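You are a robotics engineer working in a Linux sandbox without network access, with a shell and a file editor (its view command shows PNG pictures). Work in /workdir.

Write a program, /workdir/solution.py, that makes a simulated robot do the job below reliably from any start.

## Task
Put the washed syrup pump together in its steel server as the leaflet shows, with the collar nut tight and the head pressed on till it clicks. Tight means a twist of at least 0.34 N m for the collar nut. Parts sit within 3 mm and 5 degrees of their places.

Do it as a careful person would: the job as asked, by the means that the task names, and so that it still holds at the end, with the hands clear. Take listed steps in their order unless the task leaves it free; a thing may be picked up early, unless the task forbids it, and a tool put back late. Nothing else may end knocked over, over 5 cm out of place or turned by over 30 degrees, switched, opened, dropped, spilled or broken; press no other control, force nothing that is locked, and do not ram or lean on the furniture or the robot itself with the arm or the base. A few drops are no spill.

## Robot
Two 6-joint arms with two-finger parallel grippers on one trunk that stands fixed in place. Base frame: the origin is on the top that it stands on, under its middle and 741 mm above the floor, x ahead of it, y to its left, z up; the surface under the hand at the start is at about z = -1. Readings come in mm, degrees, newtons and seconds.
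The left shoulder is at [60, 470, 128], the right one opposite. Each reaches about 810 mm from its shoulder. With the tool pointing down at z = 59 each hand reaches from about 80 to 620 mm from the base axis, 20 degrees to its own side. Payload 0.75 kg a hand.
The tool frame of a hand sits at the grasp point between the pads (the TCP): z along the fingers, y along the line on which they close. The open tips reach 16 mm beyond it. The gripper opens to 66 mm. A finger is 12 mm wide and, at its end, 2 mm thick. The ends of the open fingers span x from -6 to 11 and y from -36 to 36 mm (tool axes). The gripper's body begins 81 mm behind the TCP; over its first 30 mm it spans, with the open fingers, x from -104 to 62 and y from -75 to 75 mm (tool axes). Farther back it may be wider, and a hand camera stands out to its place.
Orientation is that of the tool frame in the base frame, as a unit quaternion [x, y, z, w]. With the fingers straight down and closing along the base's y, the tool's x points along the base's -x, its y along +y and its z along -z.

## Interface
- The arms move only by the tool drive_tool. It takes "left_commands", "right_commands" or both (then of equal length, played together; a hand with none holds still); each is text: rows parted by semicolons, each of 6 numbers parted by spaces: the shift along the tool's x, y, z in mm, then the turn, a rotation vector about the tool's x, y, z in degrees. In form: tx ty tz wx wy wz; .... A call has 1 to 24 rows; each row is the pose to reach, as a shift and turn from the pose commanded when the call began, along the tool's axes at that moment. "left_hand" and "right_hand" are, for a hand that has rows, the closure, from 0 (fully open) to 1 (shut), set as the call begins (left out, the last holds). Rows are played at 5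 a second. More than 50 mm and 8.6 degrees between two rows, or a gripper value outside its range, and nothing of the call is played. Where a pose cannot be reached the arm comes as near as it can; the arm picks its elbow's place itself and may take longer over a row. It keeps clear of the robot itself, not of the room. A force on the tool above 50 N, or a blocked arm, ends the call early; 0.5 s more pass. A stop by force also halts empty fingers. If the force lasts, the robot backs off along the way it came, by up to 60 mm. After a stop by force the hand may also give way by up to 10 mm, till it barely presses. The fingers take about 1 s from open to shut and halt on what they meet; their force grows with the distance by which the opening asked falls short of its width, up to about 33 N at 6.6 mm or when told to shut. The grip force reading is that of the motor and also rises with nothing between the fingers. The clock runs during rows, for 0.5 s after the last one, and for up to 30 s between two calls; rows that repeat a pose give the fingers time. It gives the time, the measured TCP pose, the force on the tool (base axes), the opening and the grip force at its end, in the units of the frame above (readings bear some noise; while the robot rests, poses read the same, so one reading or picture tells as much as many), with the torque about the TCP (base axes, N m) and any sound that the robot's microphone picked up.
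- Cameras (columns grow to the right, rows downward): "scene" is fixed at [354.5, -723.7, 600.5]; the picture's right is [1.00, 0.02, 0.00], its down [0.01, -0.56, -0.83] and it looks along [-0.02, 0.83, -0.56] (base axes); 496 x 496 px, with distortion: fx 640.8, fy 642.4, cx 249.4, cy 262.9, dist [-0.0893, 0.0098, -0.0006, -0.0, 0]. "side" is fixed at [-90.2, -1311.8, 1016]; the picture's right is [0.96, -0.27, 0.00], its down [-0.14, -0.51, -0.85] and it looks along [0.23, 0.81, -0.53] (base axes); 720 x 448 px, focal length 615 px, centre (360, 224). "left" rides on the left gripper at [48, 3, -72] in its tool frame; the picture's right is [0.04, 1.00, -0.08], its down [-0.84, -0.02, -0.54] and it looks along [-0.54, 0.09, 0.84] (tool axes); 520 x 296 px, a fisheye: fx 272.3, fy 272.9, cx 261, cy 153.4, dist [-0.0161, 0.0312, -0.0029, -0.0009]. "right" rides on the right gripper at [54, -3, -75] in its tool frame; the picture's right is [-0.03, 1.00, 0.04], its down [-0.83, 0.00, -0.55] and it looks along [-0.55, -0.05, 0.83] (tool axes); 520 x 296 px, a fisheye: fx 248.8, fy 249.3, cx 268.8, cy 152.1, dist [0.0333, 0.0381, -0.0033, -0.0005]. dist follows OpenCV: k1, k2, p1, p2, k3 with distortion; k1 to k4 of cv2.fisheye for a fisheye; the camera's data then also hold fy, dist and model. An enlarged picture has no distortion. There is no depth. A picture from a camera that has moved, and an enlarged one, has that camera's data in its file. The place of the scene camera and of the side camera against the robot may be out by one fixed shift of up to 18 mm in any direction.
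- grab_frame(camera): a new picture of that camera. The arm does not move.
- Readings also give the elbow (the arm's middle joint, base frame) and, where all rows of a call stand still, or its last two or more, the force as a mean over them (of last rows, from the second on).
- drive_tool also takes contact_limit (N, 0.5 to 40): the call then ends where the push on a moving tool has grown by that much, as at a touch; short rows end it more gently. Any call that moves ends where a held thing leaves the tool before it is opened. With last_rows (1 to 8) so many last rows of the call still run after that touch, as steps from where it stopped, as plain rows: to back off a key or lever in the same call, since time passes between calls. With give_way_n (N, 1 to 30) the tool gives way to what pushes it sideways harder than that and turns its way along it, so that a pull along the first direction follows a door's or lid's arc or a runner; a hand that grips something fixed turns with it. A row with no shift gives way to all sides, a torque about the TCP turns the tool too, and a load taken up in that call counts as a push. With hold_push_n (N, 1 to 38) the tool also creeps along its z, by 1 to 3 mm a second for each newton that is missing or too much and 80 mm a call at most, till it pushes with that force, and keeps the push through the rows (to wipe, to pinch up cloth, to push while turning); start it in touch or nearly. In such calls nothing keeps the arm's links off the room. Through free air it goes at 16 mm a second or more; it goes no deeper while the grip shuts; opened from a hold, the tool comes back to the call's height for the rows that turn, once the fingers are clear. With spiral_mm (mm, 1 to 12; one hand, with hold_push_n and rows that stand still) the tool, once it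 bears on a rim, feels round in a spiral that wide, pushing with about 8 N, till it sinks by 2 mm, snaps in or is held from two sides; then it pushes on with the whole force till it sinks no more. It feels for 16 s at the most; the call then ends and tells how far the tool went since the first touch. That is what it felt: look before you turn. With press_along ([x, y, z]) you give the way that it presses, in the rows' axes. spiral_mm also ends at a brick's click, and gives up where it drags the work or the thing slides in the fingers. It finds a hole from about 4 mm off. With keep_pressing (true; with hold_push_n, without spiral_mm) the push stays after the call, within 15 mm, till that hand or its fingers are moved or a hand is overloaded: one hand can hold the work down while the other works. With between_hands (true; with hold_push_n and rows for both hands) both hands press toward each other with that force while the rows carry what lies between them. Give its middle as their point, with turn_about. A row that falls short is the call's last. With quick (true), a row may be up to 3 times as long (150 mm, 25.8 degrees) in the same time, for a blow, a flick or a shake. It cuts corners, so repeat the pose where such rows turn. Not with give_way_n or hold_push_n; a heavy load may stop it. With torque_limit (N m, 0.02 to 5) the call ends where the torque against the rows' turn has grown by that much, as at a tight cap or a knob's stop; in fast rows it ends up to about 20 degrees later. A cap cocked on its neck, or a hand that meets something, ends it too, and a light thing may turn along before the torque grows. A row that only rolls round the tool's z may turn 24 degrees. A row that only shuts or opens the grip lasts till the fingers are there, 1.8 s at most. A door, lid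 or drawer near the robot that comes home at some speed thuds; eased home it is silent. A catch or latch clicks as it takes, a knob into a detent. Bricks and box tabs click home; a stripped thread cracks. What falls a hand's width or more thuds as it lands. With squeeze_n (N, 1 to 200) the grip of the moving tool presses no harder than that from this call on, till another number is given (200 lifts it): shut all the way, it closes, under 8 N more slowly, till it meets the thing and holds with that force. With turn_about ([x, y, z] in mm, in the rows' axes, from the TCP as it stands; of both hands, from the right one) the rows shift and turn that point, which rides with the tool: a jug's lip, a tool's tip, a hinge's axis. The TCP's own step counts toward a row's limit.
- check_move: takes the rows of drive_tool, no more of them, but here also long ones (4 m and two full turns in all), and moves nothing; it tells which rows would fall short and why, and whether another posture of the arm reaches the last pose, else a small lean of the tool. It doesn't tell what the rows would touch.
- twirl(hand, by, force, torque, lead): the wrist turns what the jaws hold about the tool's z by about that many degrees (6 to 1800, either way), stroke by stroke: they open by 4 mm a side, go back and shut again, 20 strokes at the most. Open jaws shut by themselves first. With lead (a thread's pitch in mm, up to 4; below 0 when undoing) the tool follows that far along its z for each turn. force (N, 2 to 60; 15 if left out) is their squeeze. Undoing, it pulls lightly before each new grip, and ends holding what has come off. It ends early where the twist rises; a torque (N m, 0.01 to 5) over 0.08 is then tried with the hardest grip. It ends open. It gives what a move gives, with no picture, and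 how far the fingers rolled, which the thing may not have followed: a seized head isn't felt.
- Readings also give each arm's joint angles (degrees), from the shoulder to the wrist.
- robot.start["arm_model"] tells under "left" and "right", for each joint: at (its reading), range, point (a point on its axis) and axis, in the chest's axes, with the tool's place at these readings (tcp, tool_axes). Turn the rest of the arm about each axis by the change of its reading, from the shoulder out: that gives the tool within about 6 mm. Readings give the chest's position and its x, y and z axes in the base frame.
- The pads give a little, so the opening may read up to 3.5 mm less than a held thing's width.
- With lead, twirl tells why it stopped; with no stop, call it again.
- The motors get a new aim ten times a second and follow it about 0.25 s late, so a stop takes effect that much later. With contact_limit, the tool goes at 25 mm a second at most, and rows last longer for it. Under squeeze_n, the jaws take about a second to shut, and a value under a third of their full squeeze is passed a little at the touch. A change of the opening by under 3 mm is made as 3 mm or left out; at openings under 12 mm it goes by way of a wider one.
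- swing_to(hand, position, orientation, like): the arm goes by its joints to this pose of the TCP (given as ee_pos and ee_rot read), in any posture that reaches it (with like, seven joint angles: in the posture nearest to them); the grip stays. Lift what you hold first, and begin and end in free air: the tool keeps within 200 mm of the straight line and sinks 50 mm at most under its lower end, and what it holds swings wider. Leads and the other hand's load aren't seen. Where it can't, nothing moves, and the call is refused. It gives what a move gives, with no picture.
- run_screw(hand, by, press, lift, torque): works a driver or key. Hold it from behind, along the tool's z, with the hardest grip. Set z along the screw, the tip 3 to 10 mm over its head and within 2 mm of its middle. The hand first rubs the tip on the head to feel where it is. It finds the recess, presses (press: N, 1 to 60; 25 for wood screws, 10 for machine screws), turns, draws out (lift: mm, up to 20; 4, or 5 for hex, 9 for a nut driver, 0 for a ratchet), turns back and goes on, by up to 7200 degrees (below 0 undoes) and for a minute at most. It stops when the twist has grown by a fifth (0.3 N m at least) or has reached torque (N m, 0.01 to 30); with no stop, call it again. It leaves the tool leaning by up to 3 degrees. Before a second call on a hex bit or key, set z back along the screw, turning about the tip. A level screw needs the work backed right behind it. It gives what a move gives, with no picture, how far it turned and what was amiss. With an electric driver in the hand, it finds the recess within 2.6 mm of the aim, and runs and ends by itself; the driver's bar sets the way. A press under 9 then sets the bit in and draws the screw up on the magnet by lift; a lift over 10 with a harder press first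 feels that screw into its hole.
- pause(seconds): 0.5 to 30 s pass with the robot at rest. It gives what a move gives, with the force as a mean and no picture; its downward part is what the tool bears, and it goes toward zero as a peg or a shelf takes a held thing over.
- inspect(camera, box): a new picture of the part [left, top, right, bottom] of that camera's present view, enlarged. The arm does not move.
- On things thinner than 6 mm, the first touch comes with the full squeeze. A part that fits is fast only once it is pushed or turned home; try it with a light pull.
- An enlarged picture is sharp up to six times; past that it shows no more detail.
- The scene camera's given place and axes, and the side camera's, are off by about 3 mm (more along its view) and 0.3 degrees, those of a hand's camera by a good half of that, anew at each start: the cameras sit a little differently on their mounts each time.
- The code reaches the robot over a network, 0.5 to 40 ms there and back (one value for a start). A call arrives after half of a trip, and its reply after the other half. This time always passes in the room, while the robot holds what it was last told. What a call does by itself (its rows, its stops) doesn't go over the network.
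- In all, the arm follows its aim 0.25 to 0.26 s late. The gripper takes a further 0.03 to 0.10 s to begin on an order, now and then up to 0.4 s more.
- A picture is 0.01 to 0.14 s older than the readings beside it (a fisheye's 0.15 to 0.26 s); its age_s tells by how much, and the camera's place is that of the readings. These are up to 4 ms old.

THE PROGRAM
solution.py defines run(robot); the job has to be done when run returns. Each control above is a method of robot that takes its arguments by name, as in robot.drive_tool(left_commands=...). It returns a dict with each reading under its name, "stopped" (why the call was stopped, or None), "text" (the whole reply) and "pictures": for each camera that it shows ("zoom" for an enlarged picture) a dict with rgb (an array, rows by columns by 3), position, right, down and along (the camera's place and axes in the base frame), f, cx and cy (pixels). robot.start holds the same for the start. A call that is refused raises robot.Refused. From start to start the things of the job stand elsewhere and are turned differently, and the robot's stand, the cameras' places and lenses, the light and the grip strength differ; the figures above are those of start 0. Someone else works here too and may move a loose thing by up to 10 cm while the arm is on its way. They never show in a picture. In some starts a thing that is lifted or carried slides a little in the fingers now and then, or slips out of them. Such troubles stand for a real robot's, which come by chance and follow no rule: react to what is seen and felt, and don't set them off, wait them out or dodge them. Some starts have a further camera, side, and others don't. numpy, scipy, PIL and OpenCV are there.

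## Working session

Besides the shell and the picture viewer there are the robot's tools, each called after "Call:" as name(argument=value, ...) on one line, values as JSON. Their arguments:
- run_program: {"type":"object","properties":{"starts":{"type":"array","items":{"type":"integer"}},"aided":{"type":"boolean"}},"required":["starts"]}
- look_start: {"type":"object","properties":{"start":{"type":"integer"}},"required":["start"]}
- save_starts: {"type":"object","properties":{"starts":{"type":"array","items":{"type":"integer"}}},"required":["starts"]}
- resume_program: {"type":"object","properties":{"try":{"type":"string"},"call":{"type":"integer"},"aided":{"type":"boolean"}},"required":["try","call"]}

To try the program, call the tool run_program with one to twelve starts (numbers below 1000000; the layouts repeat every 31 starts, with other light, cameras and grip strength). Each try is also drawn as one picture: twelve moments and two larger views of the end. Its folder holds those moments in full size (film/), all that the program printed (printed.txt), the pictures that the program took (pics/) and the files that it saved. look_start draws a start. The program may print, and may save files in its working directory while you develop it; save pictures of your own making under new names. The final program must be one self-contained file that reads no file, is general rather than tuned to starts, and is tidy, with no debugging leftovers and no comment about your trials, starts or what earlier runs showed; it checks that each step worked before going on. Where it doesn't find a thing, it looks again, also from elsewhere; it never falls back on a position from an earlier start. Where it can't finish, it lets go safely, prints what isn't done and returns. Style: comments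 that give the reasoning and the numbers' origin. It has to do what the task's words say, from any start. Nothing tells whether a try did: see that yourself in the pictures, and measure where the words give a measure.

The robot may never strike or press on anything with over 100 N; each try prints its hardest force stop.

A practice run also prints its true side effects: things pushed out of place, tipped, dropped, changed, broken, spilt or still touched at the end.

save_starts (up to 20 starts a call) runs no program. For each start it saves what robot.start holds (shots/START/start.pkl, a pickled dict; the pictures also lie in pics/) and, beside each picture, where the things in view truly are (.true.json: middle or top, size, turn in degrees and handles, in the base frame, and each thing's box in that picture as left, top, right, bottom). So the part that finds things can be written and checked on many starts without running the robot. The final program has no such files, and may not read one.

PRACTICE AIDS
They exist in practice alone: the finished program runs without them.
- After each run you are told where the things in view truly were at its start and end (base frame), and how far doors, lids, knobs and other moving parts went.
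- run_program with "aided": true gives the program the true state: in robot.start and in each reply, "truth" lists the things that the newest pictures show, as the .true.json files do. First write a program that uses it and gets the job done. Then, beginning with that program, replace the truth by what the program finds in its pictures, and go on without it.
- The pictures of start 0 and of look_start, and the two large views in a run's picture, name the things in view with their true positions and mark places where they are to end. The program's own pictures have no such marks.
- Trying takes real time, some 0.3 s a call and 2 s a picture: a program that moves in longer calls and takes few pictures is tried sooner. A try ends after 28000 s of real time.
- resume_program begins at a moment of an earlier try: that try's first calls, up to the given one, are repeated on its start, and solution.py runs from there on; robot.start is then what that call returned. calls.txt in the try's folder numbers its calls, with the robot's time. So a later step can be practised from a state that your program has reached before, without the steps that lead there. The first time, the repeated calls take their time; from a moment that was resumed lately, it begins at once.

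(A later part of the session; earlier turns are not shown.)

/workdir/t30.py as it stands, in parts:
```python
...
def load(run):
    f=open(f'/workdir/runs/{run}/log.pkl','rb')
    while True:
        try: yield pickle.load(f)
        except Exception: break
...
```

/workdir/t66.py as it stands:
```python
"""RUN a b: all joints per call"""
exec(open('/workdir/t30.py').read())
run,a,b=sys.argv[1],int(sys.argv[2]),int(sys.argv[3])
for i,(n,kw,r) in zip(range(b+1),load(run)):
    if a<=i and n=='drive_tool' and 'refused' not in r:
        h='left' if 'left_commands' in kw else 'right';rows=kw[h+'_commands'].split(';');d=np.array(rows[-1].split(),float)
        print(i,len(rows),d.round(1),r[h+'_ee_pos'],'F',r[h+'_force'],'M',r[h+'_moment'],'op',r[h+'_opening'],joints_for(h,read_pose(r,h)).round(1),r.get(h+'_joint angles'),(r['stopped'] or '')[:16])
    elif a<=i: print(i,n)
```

```bash
cd /workdir && for r in runs/04[0-7]_* runs/03[5-9]_*; do if [ -f $r/dev.txt ]; then echo "$r $(grep ' stroke ' $r/dev.txt | cut -d' ' -f3- | tr '\n' ' ') twists $(grep -c twist_home $r/dev.txt) $(grep 'check_seat nut' $r/dev.txt | tail -1| sed 's/.*TRUE//' | cut -c1-30)"; fi; done; cat t33.py; cat src/p3_filter.py | sed -n 1,140p
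```

```text
runs/041_start101 right [0, 138.0, -42.0]   twists 1  [([369.0, -126.0, 112.0], -43
runs/041_start102 right [0, 131.0, -49.0]   twists 1  [([403.0, -166.0, 111.0], 34.
runs/041_start104 right [0, 136.0, -44.0]   twists 2  [([418.0, -90.0, 113.0], -128
runs/041_start105 right [0, 133.0, -47.0]   twists 1  [([388.0, -160.0, 121.0], 128
runs/041_start65 right [0, 140.0, -40.0]   twists 1  [([408.0, -49.0, 118.0], -24.
runs/041_start67 right [0, 112.0, -68.0]   twists 3  [([267.0, -373.0, 111.0], -15
runs/041_start94 left [0, 37.0, -143.0]   twists 2  [([356.0, 73.0, 111.0], -42.0
runs/041_start95 right [32, 75.0, -60.0]   twists 1  [([459.0, -240.0, 111.0], -53
runs/041_start99  twists 0 
runs/042_start101 right [ 10. 104.  14.]   twists 1  [([366.0, 28.0, 112.0], 33.0,
runs/042_start105 right [  0. 133. -47.]   twists 1  [([388.0, -160.0, 121.0], 133
runs/042_start65 right [  0. 140. -40.]   twists 3  [([409.0, -50.0, 118.0], -23.
runs/042_start72 right [  0. 136. -44.]   twists 1  [([389.0, -122.0, 121.0], 149
runs/042_start99 right [  0. 127. -53.]   twists 1  [([417.0, -204.0, 114.0], 58.
runs/043_start124 right [  0. 149. -31.]   twists 1  [([210.0, -220.0, 121.0], 116
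runs/043_start128 left [   0.   70. -110.]   twists 1  [([467.0, 324.0, 117.0], 54.0
runs/043_start131 right [ 26.  63. -12.]   twists 1  [([456.0, -26.0, 113.0], -20.
runs/043_start134 right [  0. 136. -44.]   twists 1  [([388.0, -123.0, 121.0], 140
runs/043_start137 right [32. 99.  9.]   twists 1  [([437.0, 37.0, 112.0], 175.0
runs/043_start138 left [   0.   41. -139.]   twists 2  [] 
runs/043_start139 left [   0.   48. -132.]   twists 1  [([364.0, 194.0, 107.0], 157.
runs/043_start141 left [  32.   43. -107.]   twists 1  [([438.0, 76.0, 109.0], 95.0,
runs/043_start142 left [   0.   45. -135.]   twists 1  [([375.0, 154.0, 116.0], 132.
runs/044_start156  twists 0 
runs/044_start157  twists 0 
runs/044_start158 right [  0. 140. -40.]   twists 2  [([407.0, -51.0, 118.0], 95.0
runs/044_start160 right [  0. 115. -65.]   twists 2  [([231.0, -413.0, 111.0], -10
runs/044_start161 right [  0. 126. -54.]   twists 1  [([421.0, -202.0, 114.0], 47.
runs/044_start163 right [ 15. 103.  13.]   twists 3  [([365.0, 32.0, 112.0], -9.0,
runs/044_start164 right [  0. 131. -49.]   twists 1  [([404.0, -165.0, 111.0], 106
runs/044_start171 left [   0.   37. -143.]   twists 3  [([393.0, 35.0, 116.0], 167.0
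runs/044_start174 right [  0. 140. -40.]   twists 1  [([402.0, -65.0, 110.0], 163.
runs/045_start156 left [   0.   36. -144.]   twists 1  [([368.0, 47.0, 112.0], -75.0
runs/045_start157 right [ 32. 120. -60.]   twists 1  [([459.0, -240.0, 111.0], -94
runs/045_start189  twists 0 
runs/045_start190 left [   0.   70. -110.]   twists 1  [([466.0, 327.0, 117.0], 20.0
runs/045_start193 right [ 20. 108. -12.]   twists 4  [([467.0, -15.0, 113.0], -96.
runs/045_start195 right [  0. 132. -48.]   twists 1  [([404.0, -166.0, 111.0], 36.
runs/045_start196  twists 0 
runs/045_start197 right [  0. 136. -44.]   twists 2  [([412.0, -96.0, 113.0], -95.
runs/045_start198 right [  0. 133. -47.]   twists 1  [([388.0, -159.0, 121.0], 135
runs/046_start189  twists 0 
runs/047_start189 right [  0. 140. -40.]   twists 1  [([407.0, -51.0, 118.0], 91.0
runs/047_start217 right [  0. 149. -31.]   twists 1  [([210.0, -218.0, 121.0], 117
runs/047_start224 right [15. 48.  3.]   twists 1  [([456.0, -27.0, 113.0], -33.
runs/047_start226 right [  0. 132. -48.]   twists 2  [([413.0, -153.0, 111.0], 0.0
runs/047_start227 right [  0. 136. -44.]   twists 1  [([390.0, -122.0, 121.0], 141
runs/047_start230 right [32. 98.  8.]  left [   0.   49. -131.]   twists 4  [([431.0, 138.0, 112.0], 30.0
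runs/047_start231 left [   0.   41. -139.]   twists 1  [] 
runs/047_start233 left [   0.   37. -143.]   twists 1  [([394.0, 35.0, 116.0], 138.0
runs/047_start235 left [   0.   44. -136.]   twists 1  [([373.0, 150.0, 116.0], -150
runs/037_start65 right [0, 140.0, -40.0]   twists 2  [([412.0, -42.0, 118.0], -54.
runs/037_start66 left [0, 70.0, -110.0]   twists 1  [([466.0, 324.0, 117.0], 34.0
runs/037_start67 right [0, 113.0, -67.0]   twists 2  [([251.0, -392.0, 111.0], 131
exec(open('/workdir/t30.py').read())
import re
for run in sys.argv[1:]:
    txt=open(f'/workdir/runs/{run}/dev.txt').read()
    ends=[int(x) for x in re.findall(r'#(\d+) twist_home M',txt)]
    starts=[max(int(x) for x in re.findall(r'#(\d+) press',txt) if int(x)<e) for e in ends]
    rows={};free=[]
    for i,(n,kw,r) in enumerate(load(run)):
        if n=='drive_tool' and 'refused' not in r:
            h='left' if 'left_commands' in kw else 'right'
            y={t['name']:t['yaw'] for t in r.get('truth',[])}
            rows[i]=(r[h+'_moment'][2],r[h+'_force'][2],y.get('server lid',0),y.get('collar nut',0),r[h+'_grasp_force'])
            if 'torque_limit' in kw and not r['stopped']: free.append(r[h+'_moment'][2])
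    print(run,'free',free)
    for a,b in zip(starts,ends):
        print('  M',' '.join(f'{rows[i][0]*100:.0f}' for i in range(a,b)),'| F',round(np.mean([rows[i][1] for i in range(a+1,b)]),1),'grip',rows[a][4],'lid',wrap(rows[b][2]-rows[a][2]),'nut',wrap(rows[b][3]-rows[a][3]),'rel',wrap(rows[b][3]-rows[b][2]))


# ---------------------------------------------------------------------------------------------
# The filter: where everything is, and how wrong the arms and cameras read
# ---------------------------------------------------------------------------------------------

PARTS = ("server", "lid", "cylinder", "inlet ball", "spring", "plunger", "nut", "ring",
         "outlet ball", "head")   # in the leaflet's order


def shape_of(name):
    return SHAPES[name.split()[-1]]


class Fit:
    """How well a part's outline lay on a picture: the share of its samples that met an edge."""

    def __init__(self, share=0.0, samples=0, surprise=0.0, state=None, spread=None, shape=Shape):
        self.share, self.samples, self.surprise = share, samples, surprise
        self.state, self.spread = state, spread
        # It takes less to correct a part where it is expected than to tell it from all other things.
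        self.fair = bool(samples >= 20 and share >= 0.75 * shape.SURE and surprise < 5)
        self.sure = bool(samples >= 50 and share >= shape.SURE and surprise < 5)

    def __bool__(self):
        return self.fair


class Scene:
    """An extended Kalman filter over small corrections to all poses."""

    # Standard deviations. Those of the cameras and arms follow the task's description.
    ARM_DOUBT = {"joints": [0.8, 1, 1, 3, 3, 3], "sag": [0.8] * 3, "base": [7] * 3 + [0.4] * 3,
                 "tip": [2.5] * 3, "local": [0.7] * 3 + [0.15] * 3, "mount": [1.3] * 3 + [0.2] * 3}
    LOCAL_RANGE = 150.0   # travel after which the unexplained rest of an arm's error is new
    # Play of the seated parts: shifts, and turns about a point 30 mm up, where the plunger is guided.
    PLAY = {"lid": [0.8, 0.8, 0, 0, 0, 0.5], "cylinder": [0.25, 0.25, 0.1, 0, 0, 0], "nut": [0.3, 0.3, 0.3, 0, 0, 0],
            "plunger": [0.3, 0.3, 0.6, 1.3, 1.3, 0], "ring": [0.5, 0.5, 0, 0, 0, 0]}

    def __init__(self, start):
        doubts = {"scale": [0.025], "table": [6.0], "scene": [9] * 3 + [0.3] * 3, "side": [9] * 3 + [0.3] * 3}
        doubts.update({(hand, key): doubt for hand in HANDS for key, doubt in self.ARM_DOUBT.items()})
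        doubts.update({name: [0] * 6 for name in PARTS})
        ends = np.cumsum([len(doubt) for doubt in doubts.values()])
        self.slot = {key: np.arange(end - len(doubt), end) for (key, doubt), end in zip(doubts.items(), ends)}
        self.state = np.zeros(ends[-1])
        self.state[self.slot["scale"]], self.state[self.slot["table"]] = 0.985, -4.0
        self.spread = np.diag(np.concatenate(list(doubts.values())) ** 2.0)
        self.parent, self.nominal = {}, {}   # a part rests on "table", on a part, or is in a hand
        self.pinned = {}
        self.q = {hand: joints_for(hand, read_pose(start, hand)) for hand in HANDS}
        self.opening = {hand: start[hand + "_opening"] for hand in HANDS}
        self.mount = {hand: inverse(read_pose(start, hand)) @ Picture(hand, start["pictures"][hand]).given
                      for hand in HANDS}
        self.random = np.random.default_rng(0)

    # ----- poses -----

    def value(self, key, state=None):
        return (self.state if state is None else state)[self.slot[key]]

    @property
    def scale(self):
        return self.value("scale")[0]

    @property
    def table(self):
        return self.value("table")[0]

    def tool(self, hand, q=None, state=None):
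        """Where the tool truly is when the motors read q."""
        q = self.q[hand] if q is None else q
        joints, sag, base, tip, local = (self.value((hand, key), state)
                                         for key in ("joints", "sag", "base", "tip", "local"))
        true = q + joints
        levers = np.sin(np.radians([q[1] + UPPER_ARM_SKEW, q[1] + q[2], q[1] + q[2] + q[4]]))
        true[[1, 2, 4]] += sag * levers
        foot = frame(position=SHOULDER[hand])
        return nudged(nudged(foot, base) @ inverse(foot) @ forward(hand, true) @ frame(position=tip), local)

    def joints_at(self, hand, pose):
        """The motor readings at which the tool is truly at the pose."""
        read = pose
        for _ in range(3):
            q = joints_for(hand, read)
            read = forward(hand, q) @ inverse(self.tool(hand, q)) @ pose
        return joints_for(hand, read)

    def eye(self, picture, state=None):
        if picture.camera in HANDS:
            mount = nudged(self.mount[picture.camera], self.value((picture.camera, "mount"), state))
            return self.tool(picture.camera, picture.q, state) @ mount
        return nudged(picture.given, self.value(picture.camera, state))

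    def relative(self, name, state=None):
        """A part's pose on its parent."""
        return nudged(self.nominal[name], self.value(name, state))

    def pose(self, name, state=None):
        if name in HANDS:
            return self.tool(name, state=state)
        pose, parent = self.relative(name, state), self.parent[name]
        if parent == "table":
            return shifted(pose, self.value("table", state) * UP)
        if parent not in HANDS:
            pose[:3, 3] *= self.value("scale", state)
        return self.pose(parent, state) @ pose

    def points(self, name, points):
        return apply(self.pose(name), self.scale * np.asarray(points, float))

    def stack(self, name):
        """A part and all that rests on it."""
        return [name] + [top for rider, parent in self.parent.items() if parent == name for top in self.stack(rider)]

    def held_by(self, hand):
        return next((name for name, parent in self.parent.items() if parent == hand), None)

    # ----- changes -----

    def put(self, name, parent, pose, doubt, pivot=(0, 0, 0)):
        """Place a part anew. Its doubts are shifts and turns about the pivot, in the parent's axes."""
        slot = self.slot[name]
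        self.parent[name], self.nominal[name] = parent, pose
        self.state[slot] = self.spread[slot, :] = self.spread[:, slot] = 0
        self.loosen(name, doubt, pivot)

    def loosen(self, name, doubt, pivot=(0, 0, 0)):
        modes = np.eye(6)
        lever = self.relative(name)[:3, :3] @ -np.asarray(pivot, float)
        modes[:3, 3:] = np.radians(np.cross(np.eye(3), lever).T)
        modes = modes * doubt
        if not shape_of(name).period:   # a round part's turn about its axis cannot be seen
            axis = self.relative(name)[:3, 2]
            modes[3:] -= np.outer(axis, axis @ modes[3:])
        self.spread[np.ix_(self.slot[name], self.slot[name])] += modes @ modes.T

    def doubt_turn(self, name, angle):
        """Take a part's turn about its own axis as unknown by this much, whatever was known before."""
        spin = np.zeros(len(self.state))
```

```bash
cd /workdir && cat t30.py; cat > t67.py <<'E'
"""least elbow per run"""
import pickle,sys,glob,numpy as np
for d in sorted(sum([glob.glob(f'/workdir/runs/{p}*') for p in sys.argv[1:]],[])):
    try: f=open(d+'/log.pkl','rb')
    except OSError: continue
    rows=[];i=0
    while True:
        try: n,kw,r=pickle.load(f)
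        except Exception: break
        if n=='drive_tool' and 'refused' not in r:
            h='left' if 'left_commands' in kw else 'right'
            q=r[h+'_joint angles'];rows.append((i,q[1],q[3],q[4],q[5],q[6]))
        i+=1
    a=np.array(rows)
    if len(a): 
        k=a[:,2].argmin();w=a[:,4].argmin()
        print(d[-13:],'elbow min',a[k,2],'at',int(a[k,0]),'n<22',(a[:,2]<22).sum(),'| wrist min',a[w,4],int(a[w,0]),'max',a[:,4].max(),'| sh max',a[:,1].max(),'| q3',abs(a[:,3]).max(),'q5',abs(a[:,5]).max())
E
python3 t67.py 041 042 043 044 045 047
```

```text
import sys,os,glob
os.makedirs('/tmp/mock',exist_ok=True);os.chdir('/tmp/mock')
exec(''.join(open(f).read() for f in sorted(glob.glob('/workdir/src/p*.py')))+open('/workdir/devtail.py').read())
class Z: n=0
ROBOT[0]=Z
def load(run):
    f=open(f'/workdir/runs/{run}/log.pkl','rb')
    while True:
        try: yield pickle.load(f)
        except Exception: break
def dec(p): return p if p['rgb'].ndim==3 else dict(p,rgb=cv2.imdecode(p['rgb'],cv2.IMREAD_COLOR))
def survey_views(run):
    job=restore(None,run+'/ck_lid.pkl');n=int([l for l in open(f'/workdir/runs/{run}/dev.txt') if l.startswith('CK lid')][0].split()[-1]);V=[]
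    for i,(name,kw,r) in zip(range(n+1),load(run)):
        if 'left_ee_pos' in r: last=r
        if name=='grab_frame':
            c=kw['camera'];V.append(View(job.scene,Picture(c,dec(r["pictures"][c]),joints_for(c,read_pose(last,c)) if c in HANDS else None),None,job.eyes.table_tones[c]))
    return job,V
/041_start101 elbow min 21.2 at 903 n<22 1 | wrist min 29.7 117 max 121.4 | sh max 63.2 | q3 39.3 q5 125.2
/041_start102 elbow min 24.3 at 482 n<22 0 | wrist min 35.9 495 max 120.3 | sh max 52.4 | q3 20.3 q5 95.6
/041_start104 elbow min 21.7 at 899 n<22 2 | wrist min 25.1 248 max 119.7 | sh max 46.0 | q3 32.6 q5 91.7
/041_start105 elbow min 25.3 at 184 n<22 0 | wrist min 32.6 96 max 121.2 | sh max 60.1 | q3 31.3 q5 101.9
s/041_start65 elbow min 21.3 at 635 n<22 1 | wrist min 26.5 276 max 120.2 | sh max 54.2 | q3 17.1 q5 162.9
s/041_start67 elbow min 53.2 at 29 n<22 0 | wrist min 36.4 630 max 117.0 | sh max 35.6 | q3 30.8 q5 93.5
s/041_start94 elbow min 14.3 at 770 n<22 1 | wrist min 28.5 682 max 120.4 | sh max 61.1 | q3 28.7 q5 145.6
s/041_start95 elbow min 32.2 at 233 n<22 0 | wrist min 23.9 547 max 117.2 | sh max 52.1 | q3 43.0 q5 114.3
s/041_start99 elbow min 24.5 at 183 n<22 0 | wrist min 40.9 68 max 117.3 | sh max 42.5 | q3 17.8 q5 76.2
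/042_start101 elbow min 15.3 at 697 n<22 4 | wrist min 25.1 1021 max 120.9 | sh max 60.1 | q3 108.8 q5 133.6
/042_start105 elbow min 13.3 at 127 n<22 2 | wrist min 32.5 98 max 121.6 | sh max 60.6 | q3 75.1 q5 121.0
s/042_start65 elbow min 21.2 at 889 n<22 1 | wrist min 26.9 67 max 119.9 | sh max 51.8 | q3 77.0 q5 146.3
s/042_start72 elbow min 12.5 at 137 n<22 2 | wrist min 22.0 332 max 117.7 | sh max 59.1 | q3 66.7 q5 131.4
s/042_start99 elbow min 25.7 at 157 n<22 0 | wrist min 40.2 590 max 121.0 | sh max 58.5 | q3 18.9 q5 94.7
/043_start124 elbow min 21.8 at 215 n<22 1 | wrist min 39.7 278 max 118.5 | sh max 59.1 | q3 14.4 q5 93.7
/043_start128 elbow min 33.4 at 427 n<22 0 | wrist min 38.2 68 max 117.3 | sh max 51.9 | q3 21.4 q5 99.8
/043_start131 elbow min 21.6 at 283 n<22 1 | wrist min 25.9 274 max 117.2 | sh max 50.5 | q3 39.9 q5 159.5
/043_start134 elbow min 24.1 at 259 n<22 0 | wrist min 26.6 248 max 120.3 | sh max 59.6 | q3 44.0 q5 128.5
/043_start137 elbow min 22.9 at 63 n<22 0 | wrist min 37.7 106 max 117.3 | sh max 54.9 | q3 43.3 q5 125.6
/043_start138 elbow min 24.7 at 870 n<22 0 | wrist min 23.7 828 max 121.0 | sh max 48.1 | q3 24.9 q5 163.2
/043_start139 elbow min 37.5 at 537 n<22 0 | wrist min 37.1 71 max 118.8 | sh max 55.1 | q3 27.0 q5 136.2
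/043_start141 elbow min 23.9 at 360 n<22 0 | wrist min 31.0 175 max 118.1 | sh max 61.1 | q3 36.2 q5 116.3
/043_start142 elbow min 28.6 at 535 n<22 0 | wrist min 36.9 232 max 117.3 | sh max 56.9 | q3 18.3 q5 95.1
/044_start156 elbow min 26.0 at 275 n<22 0 | wrist min 36.0 149 max 117.4 | sh max 49.6 | q3 18.0 q5 116.2
/044_start157 elbow min 26.2 at 1 n<22 0 | wrist min 33.7 239 max 120.5 | sh max 58.5 | q3 16.5 q5 87.0
/044_start158 elbow min 24.9 at 292 n<22 0 | wrist min 25.9 262 max 119.6 | sh max 52.8 | q3 20.7 q5 163.4
/044_start160 elbow min 25.7 at 66 n<22 0 | wrist min 31.0 849 max 120.4 | sh max 35.4 | q3 26.3 q5 100.4
/044_start161 elbow min 26.2 at 689 n<22 0 | wrist min 40.2 612 max 118.5 | sh max 59.3 | q3 19.1 q5 97.6
/044_start163 elbow min 23.3 at 523 n<22 0 | wrist min 27.4 944 max 119.8 | sh max 59.4 | q3 26.0 q5 136.9
/044_start164 elbow min 24.8 at 554 n<22 0 | wrist min 36.5 100 max 120.9 | sh max 58.3 | q3 34.5 q5 94.5
/044_start171 elbow min 28.6 at 429 n<22 0 | wrist min 36.4 86 max 118.0 | sh max 50.7 | q3 25.4 q5 103.1
/044_start174 elbow min 13.2 at 351 n<22 28 | wrist min 38.4 406 max 118.8 | sh max 58.2 | q3 17.5 q5 126.2
/045_start156 elbow min 22.2 at 785 n<22 0 | wrist min 28.0 681 max 117.4 | sh max 56.7 | q3 27.8 q5 129.4
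/045_start157 elbow min 26.0 at 1 n<22 0 | wrist min 31.5 479 max 120.6 | sh max 56.7 | q3 36.5 q5 111.5
/045_start189 elbow min 22.7 at 140 n<22 0 | wrist min 27.5 73 max 120.1 | sh max 47.3 | q3 16.8 q5 72.8
/045_start190 elbow min 25.7 at 155 n<22 0 | wrist min 38.3 65 max 119.0 | sh max 59.1 | q3 29.1 q5 105.7
/045_start193 elbow min 17.5 at 768 n<22 6 | wrist min 23.1 66 max 120.6 | sh max 58.0 | q3 32.9 q5 161.9
/045_start195 elbow min 30.1 at 361 n<22 0 | wrist min 36.5 374 max 118.1 | sh max 52.0 | q3 20.8 q5 121.2
/045_start196 elbow min 22.2 at 319 n<22 0 | wrist min 21.9 279 max 122.1 | sh max 58.1 | q3 18.1 q5 75.0
/045_start197 elbow min 29.2 at 329 n<22 0 | wrist min 36.2 779 max 117.6 | sh max 47.8 | q3 42.8 q5 129.6
/045_start198 elbow min 23.4 at 553 n<22 0 | wrist min 33.3 89 max 117.9 | sh max 61.3 | q3 31.1 q5 101.9
/047_start189 elbow min 27.6 at 656 n<22 0 | wrist min 26.5 281 max 120.5 | sh max 54.7 | q3 42.9 q5 146.0
/047_start217 elbow min 29.0 at 613 n<22 0 | wrist min 42.9 296 max 118.5 | sh max 57.0 | q3 13.5 q5 93.2
/047_start224 elbow min 24.7 at 317 n<22 0 | wrist min 25.6 288 max 117.2 | sh max 48.7 | q3 40.3 q5 149.1
/047_start226 elbow min 33.7 at 736 n<22 0 | wrist min 30.5 65 max 117.1 | sh max 57.1 | q3 34.8 q5 95.0
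/047_start227 elbow min 26.1 at 249 n<22 0 | wrist min 23.9 264 max 120.4 | sh max 61.3 | q3 52.6 q5 127.9
/047_start230 elbow min 1.4 at 910 n<22 48 | wrist min 27.1 107 max 125.8 | sh max 72.4 | q3 49.1 q5 125.0
/047_start231 elbow min 26.4 at 235 n<22 0 | wrist min 27.3 592 max 121.6 | sh max 48.3 | q3 35.1 q5 164.4
/047_start233 elbow min 24.6 at 677 n<22 0 | wrist min 29.8 68 max 117.3 | sh max 52.2 | q3 24.9 q5 118.2
/047_start235 elbow min 23.8 at 423 n<22 0 | wrist min 36.9 323 max 117.4 | sh max 52.3 | q3 17.5 q5 143.2
```

```bash
cd /workdir && for x in "044_start174 335 372" "041_start94 766 773" "042_start105 123 130" "042_start72 134 140" "045_start193 764 776"; do echo == $x; set -- $x; awk -v a=$2 -v b=$3 '/^#/{n=substr($1,2)+0; if(n>=a-8&&n<=b+5)print}' runs/$1/dev.txt | cut -c1-150; python3 t66.py $x | sed 's/ M \[[^]]*\]//' | sed 's/\] \[[-0-9., ]*\] *$/]/' | cut -c1-170; done
```

```text
== 044_start174 335 372
#344 press firm True miss [ 0.28 -0.83  2.45 -0.65 -0.51 -0.01] F [-0.8, -1.5, 12.7] 
#346 check_mouth spring off [ 5.15 -3.47  8.99] tilt 6.8 lean 20.2 mid [ 0.98 -0.01  5.48] 
#355 check_mouth spring off [-0.06 -0.85  4.72] tilt 0.4 lean 20.6 mid [0.7  0.01 3.27] 
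#367 press firm False miss [ 0.8  -0.67  0.41 -0.29 -0.25 -0.05] F [2.2, -2.9, 10.4] 
#368 check_mouth spring off [ 1.68 -0.48 -2.87] tilt 1.9 lean 19.2 mid [0.37 0.04 0.79] 
#370 check_mouth spring off [-6.48  0.11  6.95] tilt 0.8 lean 18.8 mid [ 0.69  0.04 -0.02] 
335 2 [ 0.7  0.2  0.8  0.   0.4 -0.2] [407.2, -62.2, 158.0] F [0.2, -0.7, 9.1] op 24.1 [-55.8  41.9  43.4  -3.8  67.5   3.2]
336 2 [ 1.   0.2  0.6 -0.1  0.3  0. ] [406.4, -60.7, 157.3] F [-3.0, 4.7, 6.9] op 24.1 [-55.7  41.9  43.5  -3.8  67.9   3. ]
337 2 [ 1.2  0.1  1.2 -0.1  0.2  0.1] [406.4, -60.6, 157.3] F [0.6, -2.8, 11.7] op 24.1 [-55.7  41.8  43.6  -3.8  67.9   3. ]
338 2 [ 0.1 -0.   1.  -0.1  0.2  0.1] [405.5, -59.8, 156.7] F [-5.0, 4.6, 7.2] op 24.1 [-55.8  41.8  43.6  -3.6  68.3   3. ]
339 2 [ 0.7  0.   1.2 -0.1  0.1  0.1] [405.5, -59.8, 156.7] F [0.8, -3.0, 10.4] op 24.1 [-55.8  41.8  43.6  -3.6  68.3   3. ]
340 2 [-0.3  0.1  1.3 -0.1  0.1  0.1] [405.5, -59.8, 156.7] F [-5.0, 5.9, 7.0] op 24.1 [-55.8  41.8  43.6  -3.6  68.3   3. ]
341 2 [ 0.8  0.1  1.3 -0.1  0.1  0.1] [405.5, -59.8, 156.7] F [-2.7, 3.5, 8.6] op 24.1 [-55.8  41.8  43.6  -3.6  68.3   3. ]
342 2 [ 0.3  0.2  0.9 -0.1  0.1  0.1] [405.6, -60.0, 156.6] F [-7.6, 8.4, 8.5] op 24.1 [-55.9  42.2  43.   -3.4  68.8   3. ]
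343 2 [ 1.1 -0.   0.6  0.  -0.   0. ] [405.9, -60.3, 156.4] F [0.2, -1.1, 12.8] op 24.1 [-55.9  42.2  43.   -3.3  68.6   2.9]
344 2 [0.2 0.1 1.  0.  0.  0.1] [406.1, -60.6, 156.1] F [-0.8, -1.5, 12.7] op 24.1 [-55.9  42.2  43.1  -3.3  68.4   3. ]
345 4 [-14.6  -7.5 -27.4   0.8  -1.7   0.2] [403.0, -61.2, 165.8] F [-5.1, 8.7, -3.1] op 24.1 [-56.2  42.7  40.2  -3.3  71.3   3. ]
346 inspect
347 4 [ 8.1  2.3  1.2 -0.5  6.6 -0.3] [401.0, -56.0, 161.0] F [-5.1, 7.9, -2.3] op 24.1 [-56.2  51.   23.6  -2.7  85.9   2.4]
348 4 [-2.6  0.1  1.6  0.   0.2  0.2] [402.2, -57.8, 160.7] F [-4.2, 6.6, -1.7] op 24.1 [-56.2  53.1  19.6  -2.6  87.8   2.1]
349 4 [ 9.6 -0.2  4.3  0.1  2.5  0.3] [399.6, -53.8, 155.6] F [3.3, -3.9, 9.6] op 24.4 [-56.2  53.7  19.   -2.6  89.7   2.3]
350 4 [-7.2  0.2 -1.6 -0.1 -1.9 -0.4] [401.2, -57.1, 156.9] F [-1.5, 3.3, 0.5] op 24.1 [-56.3  55.4  15.7  -2.6  90.5   1.8]
351 4 [-3.8  1.  -1.2 -0.3 -1.  -0.4] [403.5, -58.3, 159.1] F [-0.7, 2.1, 0.3] op 24.1 [-56.2  55.2  15.7  -2.4  89.8   1.6]
352 4 [ 1.3  0.   1.2  0.   0.4 -1.8] [403.7, -58.6, 159.2] F [-1.2, 2.6, 0.7] op 24.1 [-56.2  57.4  11.3  -2.3  92.    0.1]
353 4 [-7.5 -0.2 -4.6  0.  -2.2 -0.3] [407.2, -64.1, 155.4] F [1.6, -2.2, 5.1] op 24.1 [-56.2  56.5  14.4  -2.4  88.5  -0.3]
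354 4 [ 5.2  0.1  2.1 -0.   1.5  0.6] [404.3, -60.0, 160.0] F [-3.4, 4.2, -1.0] op 24.1 [-56.2  54.3  17.5  -2.4  88.2  -0.1]
355 inspect
356 6 [ -6.4  -0.6 -19.3   1.1  -2.6   2.4] [405.4, -61.1, 158.0] F [0.4, -2.9, -0.5] op 24.1 [-55.9  54.5  17.6  -3.5  87.7   2.7]
357 2 [1.1 0.  3.3 0.  0.  0. ] [405.7, -61.7, 155.3] F [5.3, -8.2, 1.6] op 24.1 [-55.9  53.1  20.9  -3.5  85.5   2.8]
358 2 [ 0.9  0.1  3.4  0.   0.2 -0. ] [405.8, -61.8, 155.3] F [5.4, -8.4, 3.8] op 24.1 [-55.9  52.   23.3  -3.4  84.    3. ]
359 2 [ 0.7  0.1  3.   0.   0.4 -0.1] [404.9, -61.3, 158.6] F [0.8, -2.4, 0.3] op 24.1 [-55.9  51.8  23.   -3.5  84.4   2.9]
360 2 [ 1.1  0.4  3.3 -0.   0.3 -0.1] [404.8, -61.0, 169.0] F [-2.1, 1.5, 0.7] op 24.1 [-55.9  52.2  20.4  -3.6  85.9   3. ]
361 2 [ 1.4  0.3  3.2 -0.1  0.7 -0.2] [404.7, -60.9, 164.7] F [-4.6, 7.2, -2.5] op 24.1 [-55.9  52.5  20.4  -3.5  86.1   2.6]
362 2 [ 1.8  0.4  3.  -0.   0.4  0. ] [404.7, -61.0, 161.5] F [0.4, -0.6, 1.5] op 24.1 [-55.9  53.3  19.5  -3.5  86.7   2.5]
363 2 [ 1.   0.4  3.4 -0.   0.2  0.1] [404.9, -61.0, 154.5] F [1.7, -4.1, 9.9] op 24.1 [-55.9  52.3  22.8  -3.5  84.7   2.7]
364 2 [-0.1  0.   1.1 -0.   0.2  0.1] [405.0, -61.1, 155.8] F [-4.8, 7.2, -1.8] op 24.1 [-55.9  53.3  20.4  -3.4  86.1   2.6]
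365 2 [2.1 0.2 3.  0.  0.1 0.1] [405.1, -61.2, 153.9] F [3.9, -3.5, 11.1] op 24.1 [-55.9  51.9  23.7  -3.5  83.9   2.7]
366 2 [ 0.   0.2  1.  -0.   0.3  0.1] [404.4, -60.5, 153.6] F [0.5, -0.5, 1.1] op 24.1 [-55.9  53.4  20.6  -3.4  86.3   3. ]
367 2 [ 0.7  0.2  3.   0.  -0.1 -0.1] [405.3, -61.5, 150.9] F [2.2, -2.9, 10.4] op 24.1 [-55.9  53.1  21.8  -3.4  85.1   3.1]
368 inspect
369 4 [  1.9  -0.2 -13.2   0.3   1.4   0. ] [401.6, -54.9, 159.8] F [-3.1, 4.1, -1.8] op 24.1 [-55.8  54.3  17.3  -3.6  90.    3. ]
370 inspect
371 4 [19.8  1.4  7.4 -0.5  1.3  0.1] [396.3, -44.7, 147.5] F [2.4, -3.4, 8.0] op 24.1 [-55.8  46.   35.4  -3.2  80.9   3.4]
372 4 [-11.4   0.8   4.    0.1   0.8  -2.4] [401.1, -51.2, 147.7] F [-3.5, 4.0, -0.9] op 24.1 [-55.8  54.9  18.1  -3.3  90.7   1.1]
== 041_start94 766 773
#760 check_mouth outlet ball off [ 0.11 -0.08  2.23] tilt 0.2 lean 15.5 mid [ 3.76  0.07 15.09] 
#760 enter outlet ball  
#760 press firm False miss [ 0.01 -0.2  -0.23  0.08  0.15  0.  ] F [4.0, -6.4, 0.9] 
#763 seat outlet ball  
#767 measure outlet ball True z 87.8 off [ 1.48 -0.79] tilt 1.5 yaw 10.6 
#767 check_seat outlet ball z 87.8 off [ 1.48 -0.79] tilt 1.5 yaw 10.6 seated True TRUE [([357.0, 76.0, 166.0], -146.0, 47, [156.0, 177.0]), ([356.0, 
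#767 direct head ['left', -59.0, 26] 
766 4 [ 3.1 -1.7  2.4 -0.5 -0.5  0.4] [385.5, 83.1, 210.2] F [-1.1, 0.4, 0.1] op 65.9 [-45.7  35.   42.2 -11.  105.3 -69.6]
767 inspect
768 5 [0. 0. 0. 0. 0. 0.] [385.7, 83.0, 208.8] F [-6.7, 7.1, -4.2] op 63.0 [-45.7  35.2  42.  -11.  105.5 -69.6]
769 2 [  6.6  -0.5 -22.4   0.1   0.6   0.2] [384.1, 82.7, 231.8] F [-6.8, 6.9, -4.7] op 63.0 [-45.8  37.5  33.5 -11.7 111.6 -70.7]
770 14 [ 221.  -143.3   44.6    9.7  -32.8   81. ] [224.2, -132.9, 237.4] F [0.0, -0.4, 1.9] op 63.0 [-78.   48.1  16.5  10.2  88.4 -16.4]
771 10 [42.8  0.8 98.1  0.2  1.  -1.2] [229.0, -141.6, 133.8] F [0.7, -3.5, 1.5] op 63.0 [-77.5  42.2  47.8  10.3  64.  -21.1]
772 grab_frame
773 6 [19.7 -2.5 64.8  0.7 -0.7  0.3] [235.9, -154.1, 67.4] F [1.0, -2.0, 2.3] op 63.0 [-76.9  47.1  51.6  10.6  54.5 -22.1]
== 042_start105 123 130
#124 take cylinder right open 42.2 lean/twist [ 15.6 -38.7] mid [2.73 0.   9.02] 
#124 fetch cylinder  
#126 heard thud stopped 
#127 enter raised Bump('dropped')
#127 seat raised Bump('dropped')
#135 find server True 
123 6 [ -8.8   2.2 -33.   -0.1  -0.4  -0.2] [526.5, -104.7, 128.9] F [-6.4, -4.6, -3.1] op 42.2 [36.8 44.3 41.2  3.7 82.7 -1.6]
124 inspect
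125 7 [  4.3   5.4 -96.7   0.1  -2.3  -0.7] [511.5, -117.7, 205.9] F [-1.5, -1.3, -4.5] op 42.2 [36.6 41.  32.4  3.8 94.2 -1.5]
126 6 [-22.5   0.2   6.5   0.    0.    0. ] [517.2, -111.5, 228.1] F [-4.7, -2.9, -2.5] op 50.2 [ 36.8  46.6  17.6   3.8 100.8  -0.8]
127 5 [0. 0. 0. 0. 0. 0.] [518.8, -112.9, 227.6] F [-1.4, -1.2, 0.5] op 0.0 [ 36.6  47.8  15.4   3.9 102.   -1. ]
128 2 [ 10.4   0.  -13.2  -0.1  -1.2  -0.3] [510.6, -119.6, 219.5] F [8.5, 6.9, 3.6] op 0.0 [36.5 39.2 33.3  3.8 93.4 -1.4]
129 4 [0. 0. 0. 0. 0. 0.] [510.6, -119.6, 219.5] F [9.7, 7.3, 4.4] op 0.0 [36.5 39.2 33.3  3.8 93.4 -1.4]
130 5 [0. 0. 0. 0. 0. 0.] [510.6, -119.6, 219.5] F [9.1, 6.4, 3.0] op 0.0 [36.5 39.2 33.3  3.8 93.4 -1.4]
== 042_start72 134 140
#134 take cylinder right open 42.1 lean/twist [ 19.9 -48.7] mid [4.26 0.01 9.62] 
#134 fetch cylinder  
#136 heard thud stopped 
#137 enter raised Bump('dropped')
#137 seat raised Bump('dropped')
#144 find server True 
134 inspect
135 7 [-15.1   5.5 -68.8  -0.2   0.   -0.9] [456.2, -15.0, 210.2] F [-6.5, -6.4, -3.3] op 42.1 [47.3 41.3 32.7  5.1 84.9  0.8]
136 6 [-21.5  -3.3   8.7   0.    0.    0. ] [465.7, -7.7, 207.5] F [-3.8, -5.0, -0.4] op 50.2 [46.9 49.2 18.3  5.5 91.5  0.9]
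137 5 [0. 0. 0. 0. 0. 0.] [468.0, -7.0, 203.9] F [0.3, -0.4, -0.3] op 0.0 [46.9 52.  13.5  5.4 93.7  1.2]
138 2 [  8.4   2.6 -10.7  -0.2  -0.9  -0.6] [460.8, -14.2, 194.7] F [6.6, 7.6, 2.1] op 0.0 [46.9 42.5 33.5  5.5 83.9  0.4]
139 4 [0. 0. 0. 0. 0. 0.] [460.8, -14.2, 194.3] F [7.8, 8.1, 3.1] op 0.0 [46.9 42.5 33.6  5.5 83.7  0.4]
140 5 [0. 0. 0. 0. 0. 0.] [460.8, -14.2, 194.3] F [6.3, 8.2, 3.5] op 0.0 [46.9 42.5 33.6  5.5 83.7  0.4]
== 045_start193 764 776
#758 twist_home M [0.05, -0.13, 0.0] 
#769 regrip_nut z 19.2 off [0.93 0.47] tilt 0.3 yaw -17.9 server 8.0 open 52.3 
#770 heard None stopped stopped in row 3 (right hand): the torque grew by the amount asked; the commanded pose is now the measured one
#779 regrip_nut z 19.1 off [ 0.14 -0.2 ] tilt 0.3 yaw -17.9 server 8.0 open 53.3 
764 4 [-4.4 -2.4 -7.1  1.1 -0.9 -0.1] [462.9, -10.3, 118.9] F [-1.2, -0.6, -0.6] op 66.0 [ 44.2  57.2  19.3  14.   93.6 -64.1]
765 4 [ 0.4  0.8 -0.  -0.2  0.1  0.1] [462.6, -10.2, 116.6] F [-1.4, -1.0, -1.2] op 66.0 [ 44.2  56.9  20.3  14.1  93.  -64.1]
766 4 [ 2.5  1.5  3.1 -0.6  0.5  0.5] [461.3, -12.3, 105.6] F [7.0, 6.0, 4.1] op 65.8 [ 44.2  56.9  22.4  14.   92.3 -63.8]
767 4 [-0.6  0.6 -3.4 -0.   0.  -0.6] [461.3, -12.5, 119.6] F [2.6, 3.3, 1.4] op 66.0 [ 44.2  57.6  18.3  13.9  95.  -63.7]
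768 4 [ 0.1 -2.8  5.2  0.3 -0.2 -0.1] [462.7, -10.9, 120.1] F [-4.4, -3.9, -0.8] op 66.0 [ 44.2  58.   17.5  14.   94.8 -63.7]
769 5 [0. 0. 0. 0. 0. 0.] [462.5, -10.6, 112.0] F [-0.8, -2.7, 3.6] op 52.3 [ 44.2  57.3  20.4  14.   93.  -64.4]
770 11 [ -4.1   2.  -13.7  11.3  -0.7  28. ] [461.9, -12.5, 113.4] F [-7.7, -7.3, -0.3] op 52.3 [ 44.3  54.   26.6  13.5  89.6 -62.9] [44.3, 54.3, 0.0, 26.0, 13.5, 89.9, 
771 2 [0. 0. 0. 0. 0. 0.] [461.9, -12.5, 113.4] F [-7.0, -7.2, 0.4] op 52.3 [ 44.3  54.   26.6  13.5  89.6 -62.9]
772 5 [0. 0. 0. 0. 0. 0.] [461.7, -12.2, 116.0] F [-7.8, -7.0, -1.9] op 66.0 [ 44.3  54.2  25.8  13.6  90.1 -63.1]
773 10 [ -7.8   1.6 -14.4  13.4  -0.6  33.8] [459.7, -10.6, 111.9] F [4.3, 5.1, 0.0] op 66.0 [ 47.7  42.3  49.3   4.   70.2 -25.6]
774 inspect
775 4 [-0.7 -2.4 -6.4  0.8 -0.2  1. ] [460.6, -12.3, 119.0] F [8.2, 7.4, 1.8] op 66.0 [ 47.8  41.2  50.1   3.3  69.6 -24.6]
776 4 [-0.5 -1.  -2.3  0.3 -0.1  0.7] [461.1, -13.1, 119.6] F [0.8, 0.8, -2.5] op 66.0 [ 47.9  41.1  50.2   2.7  69.5 -23.5]
```

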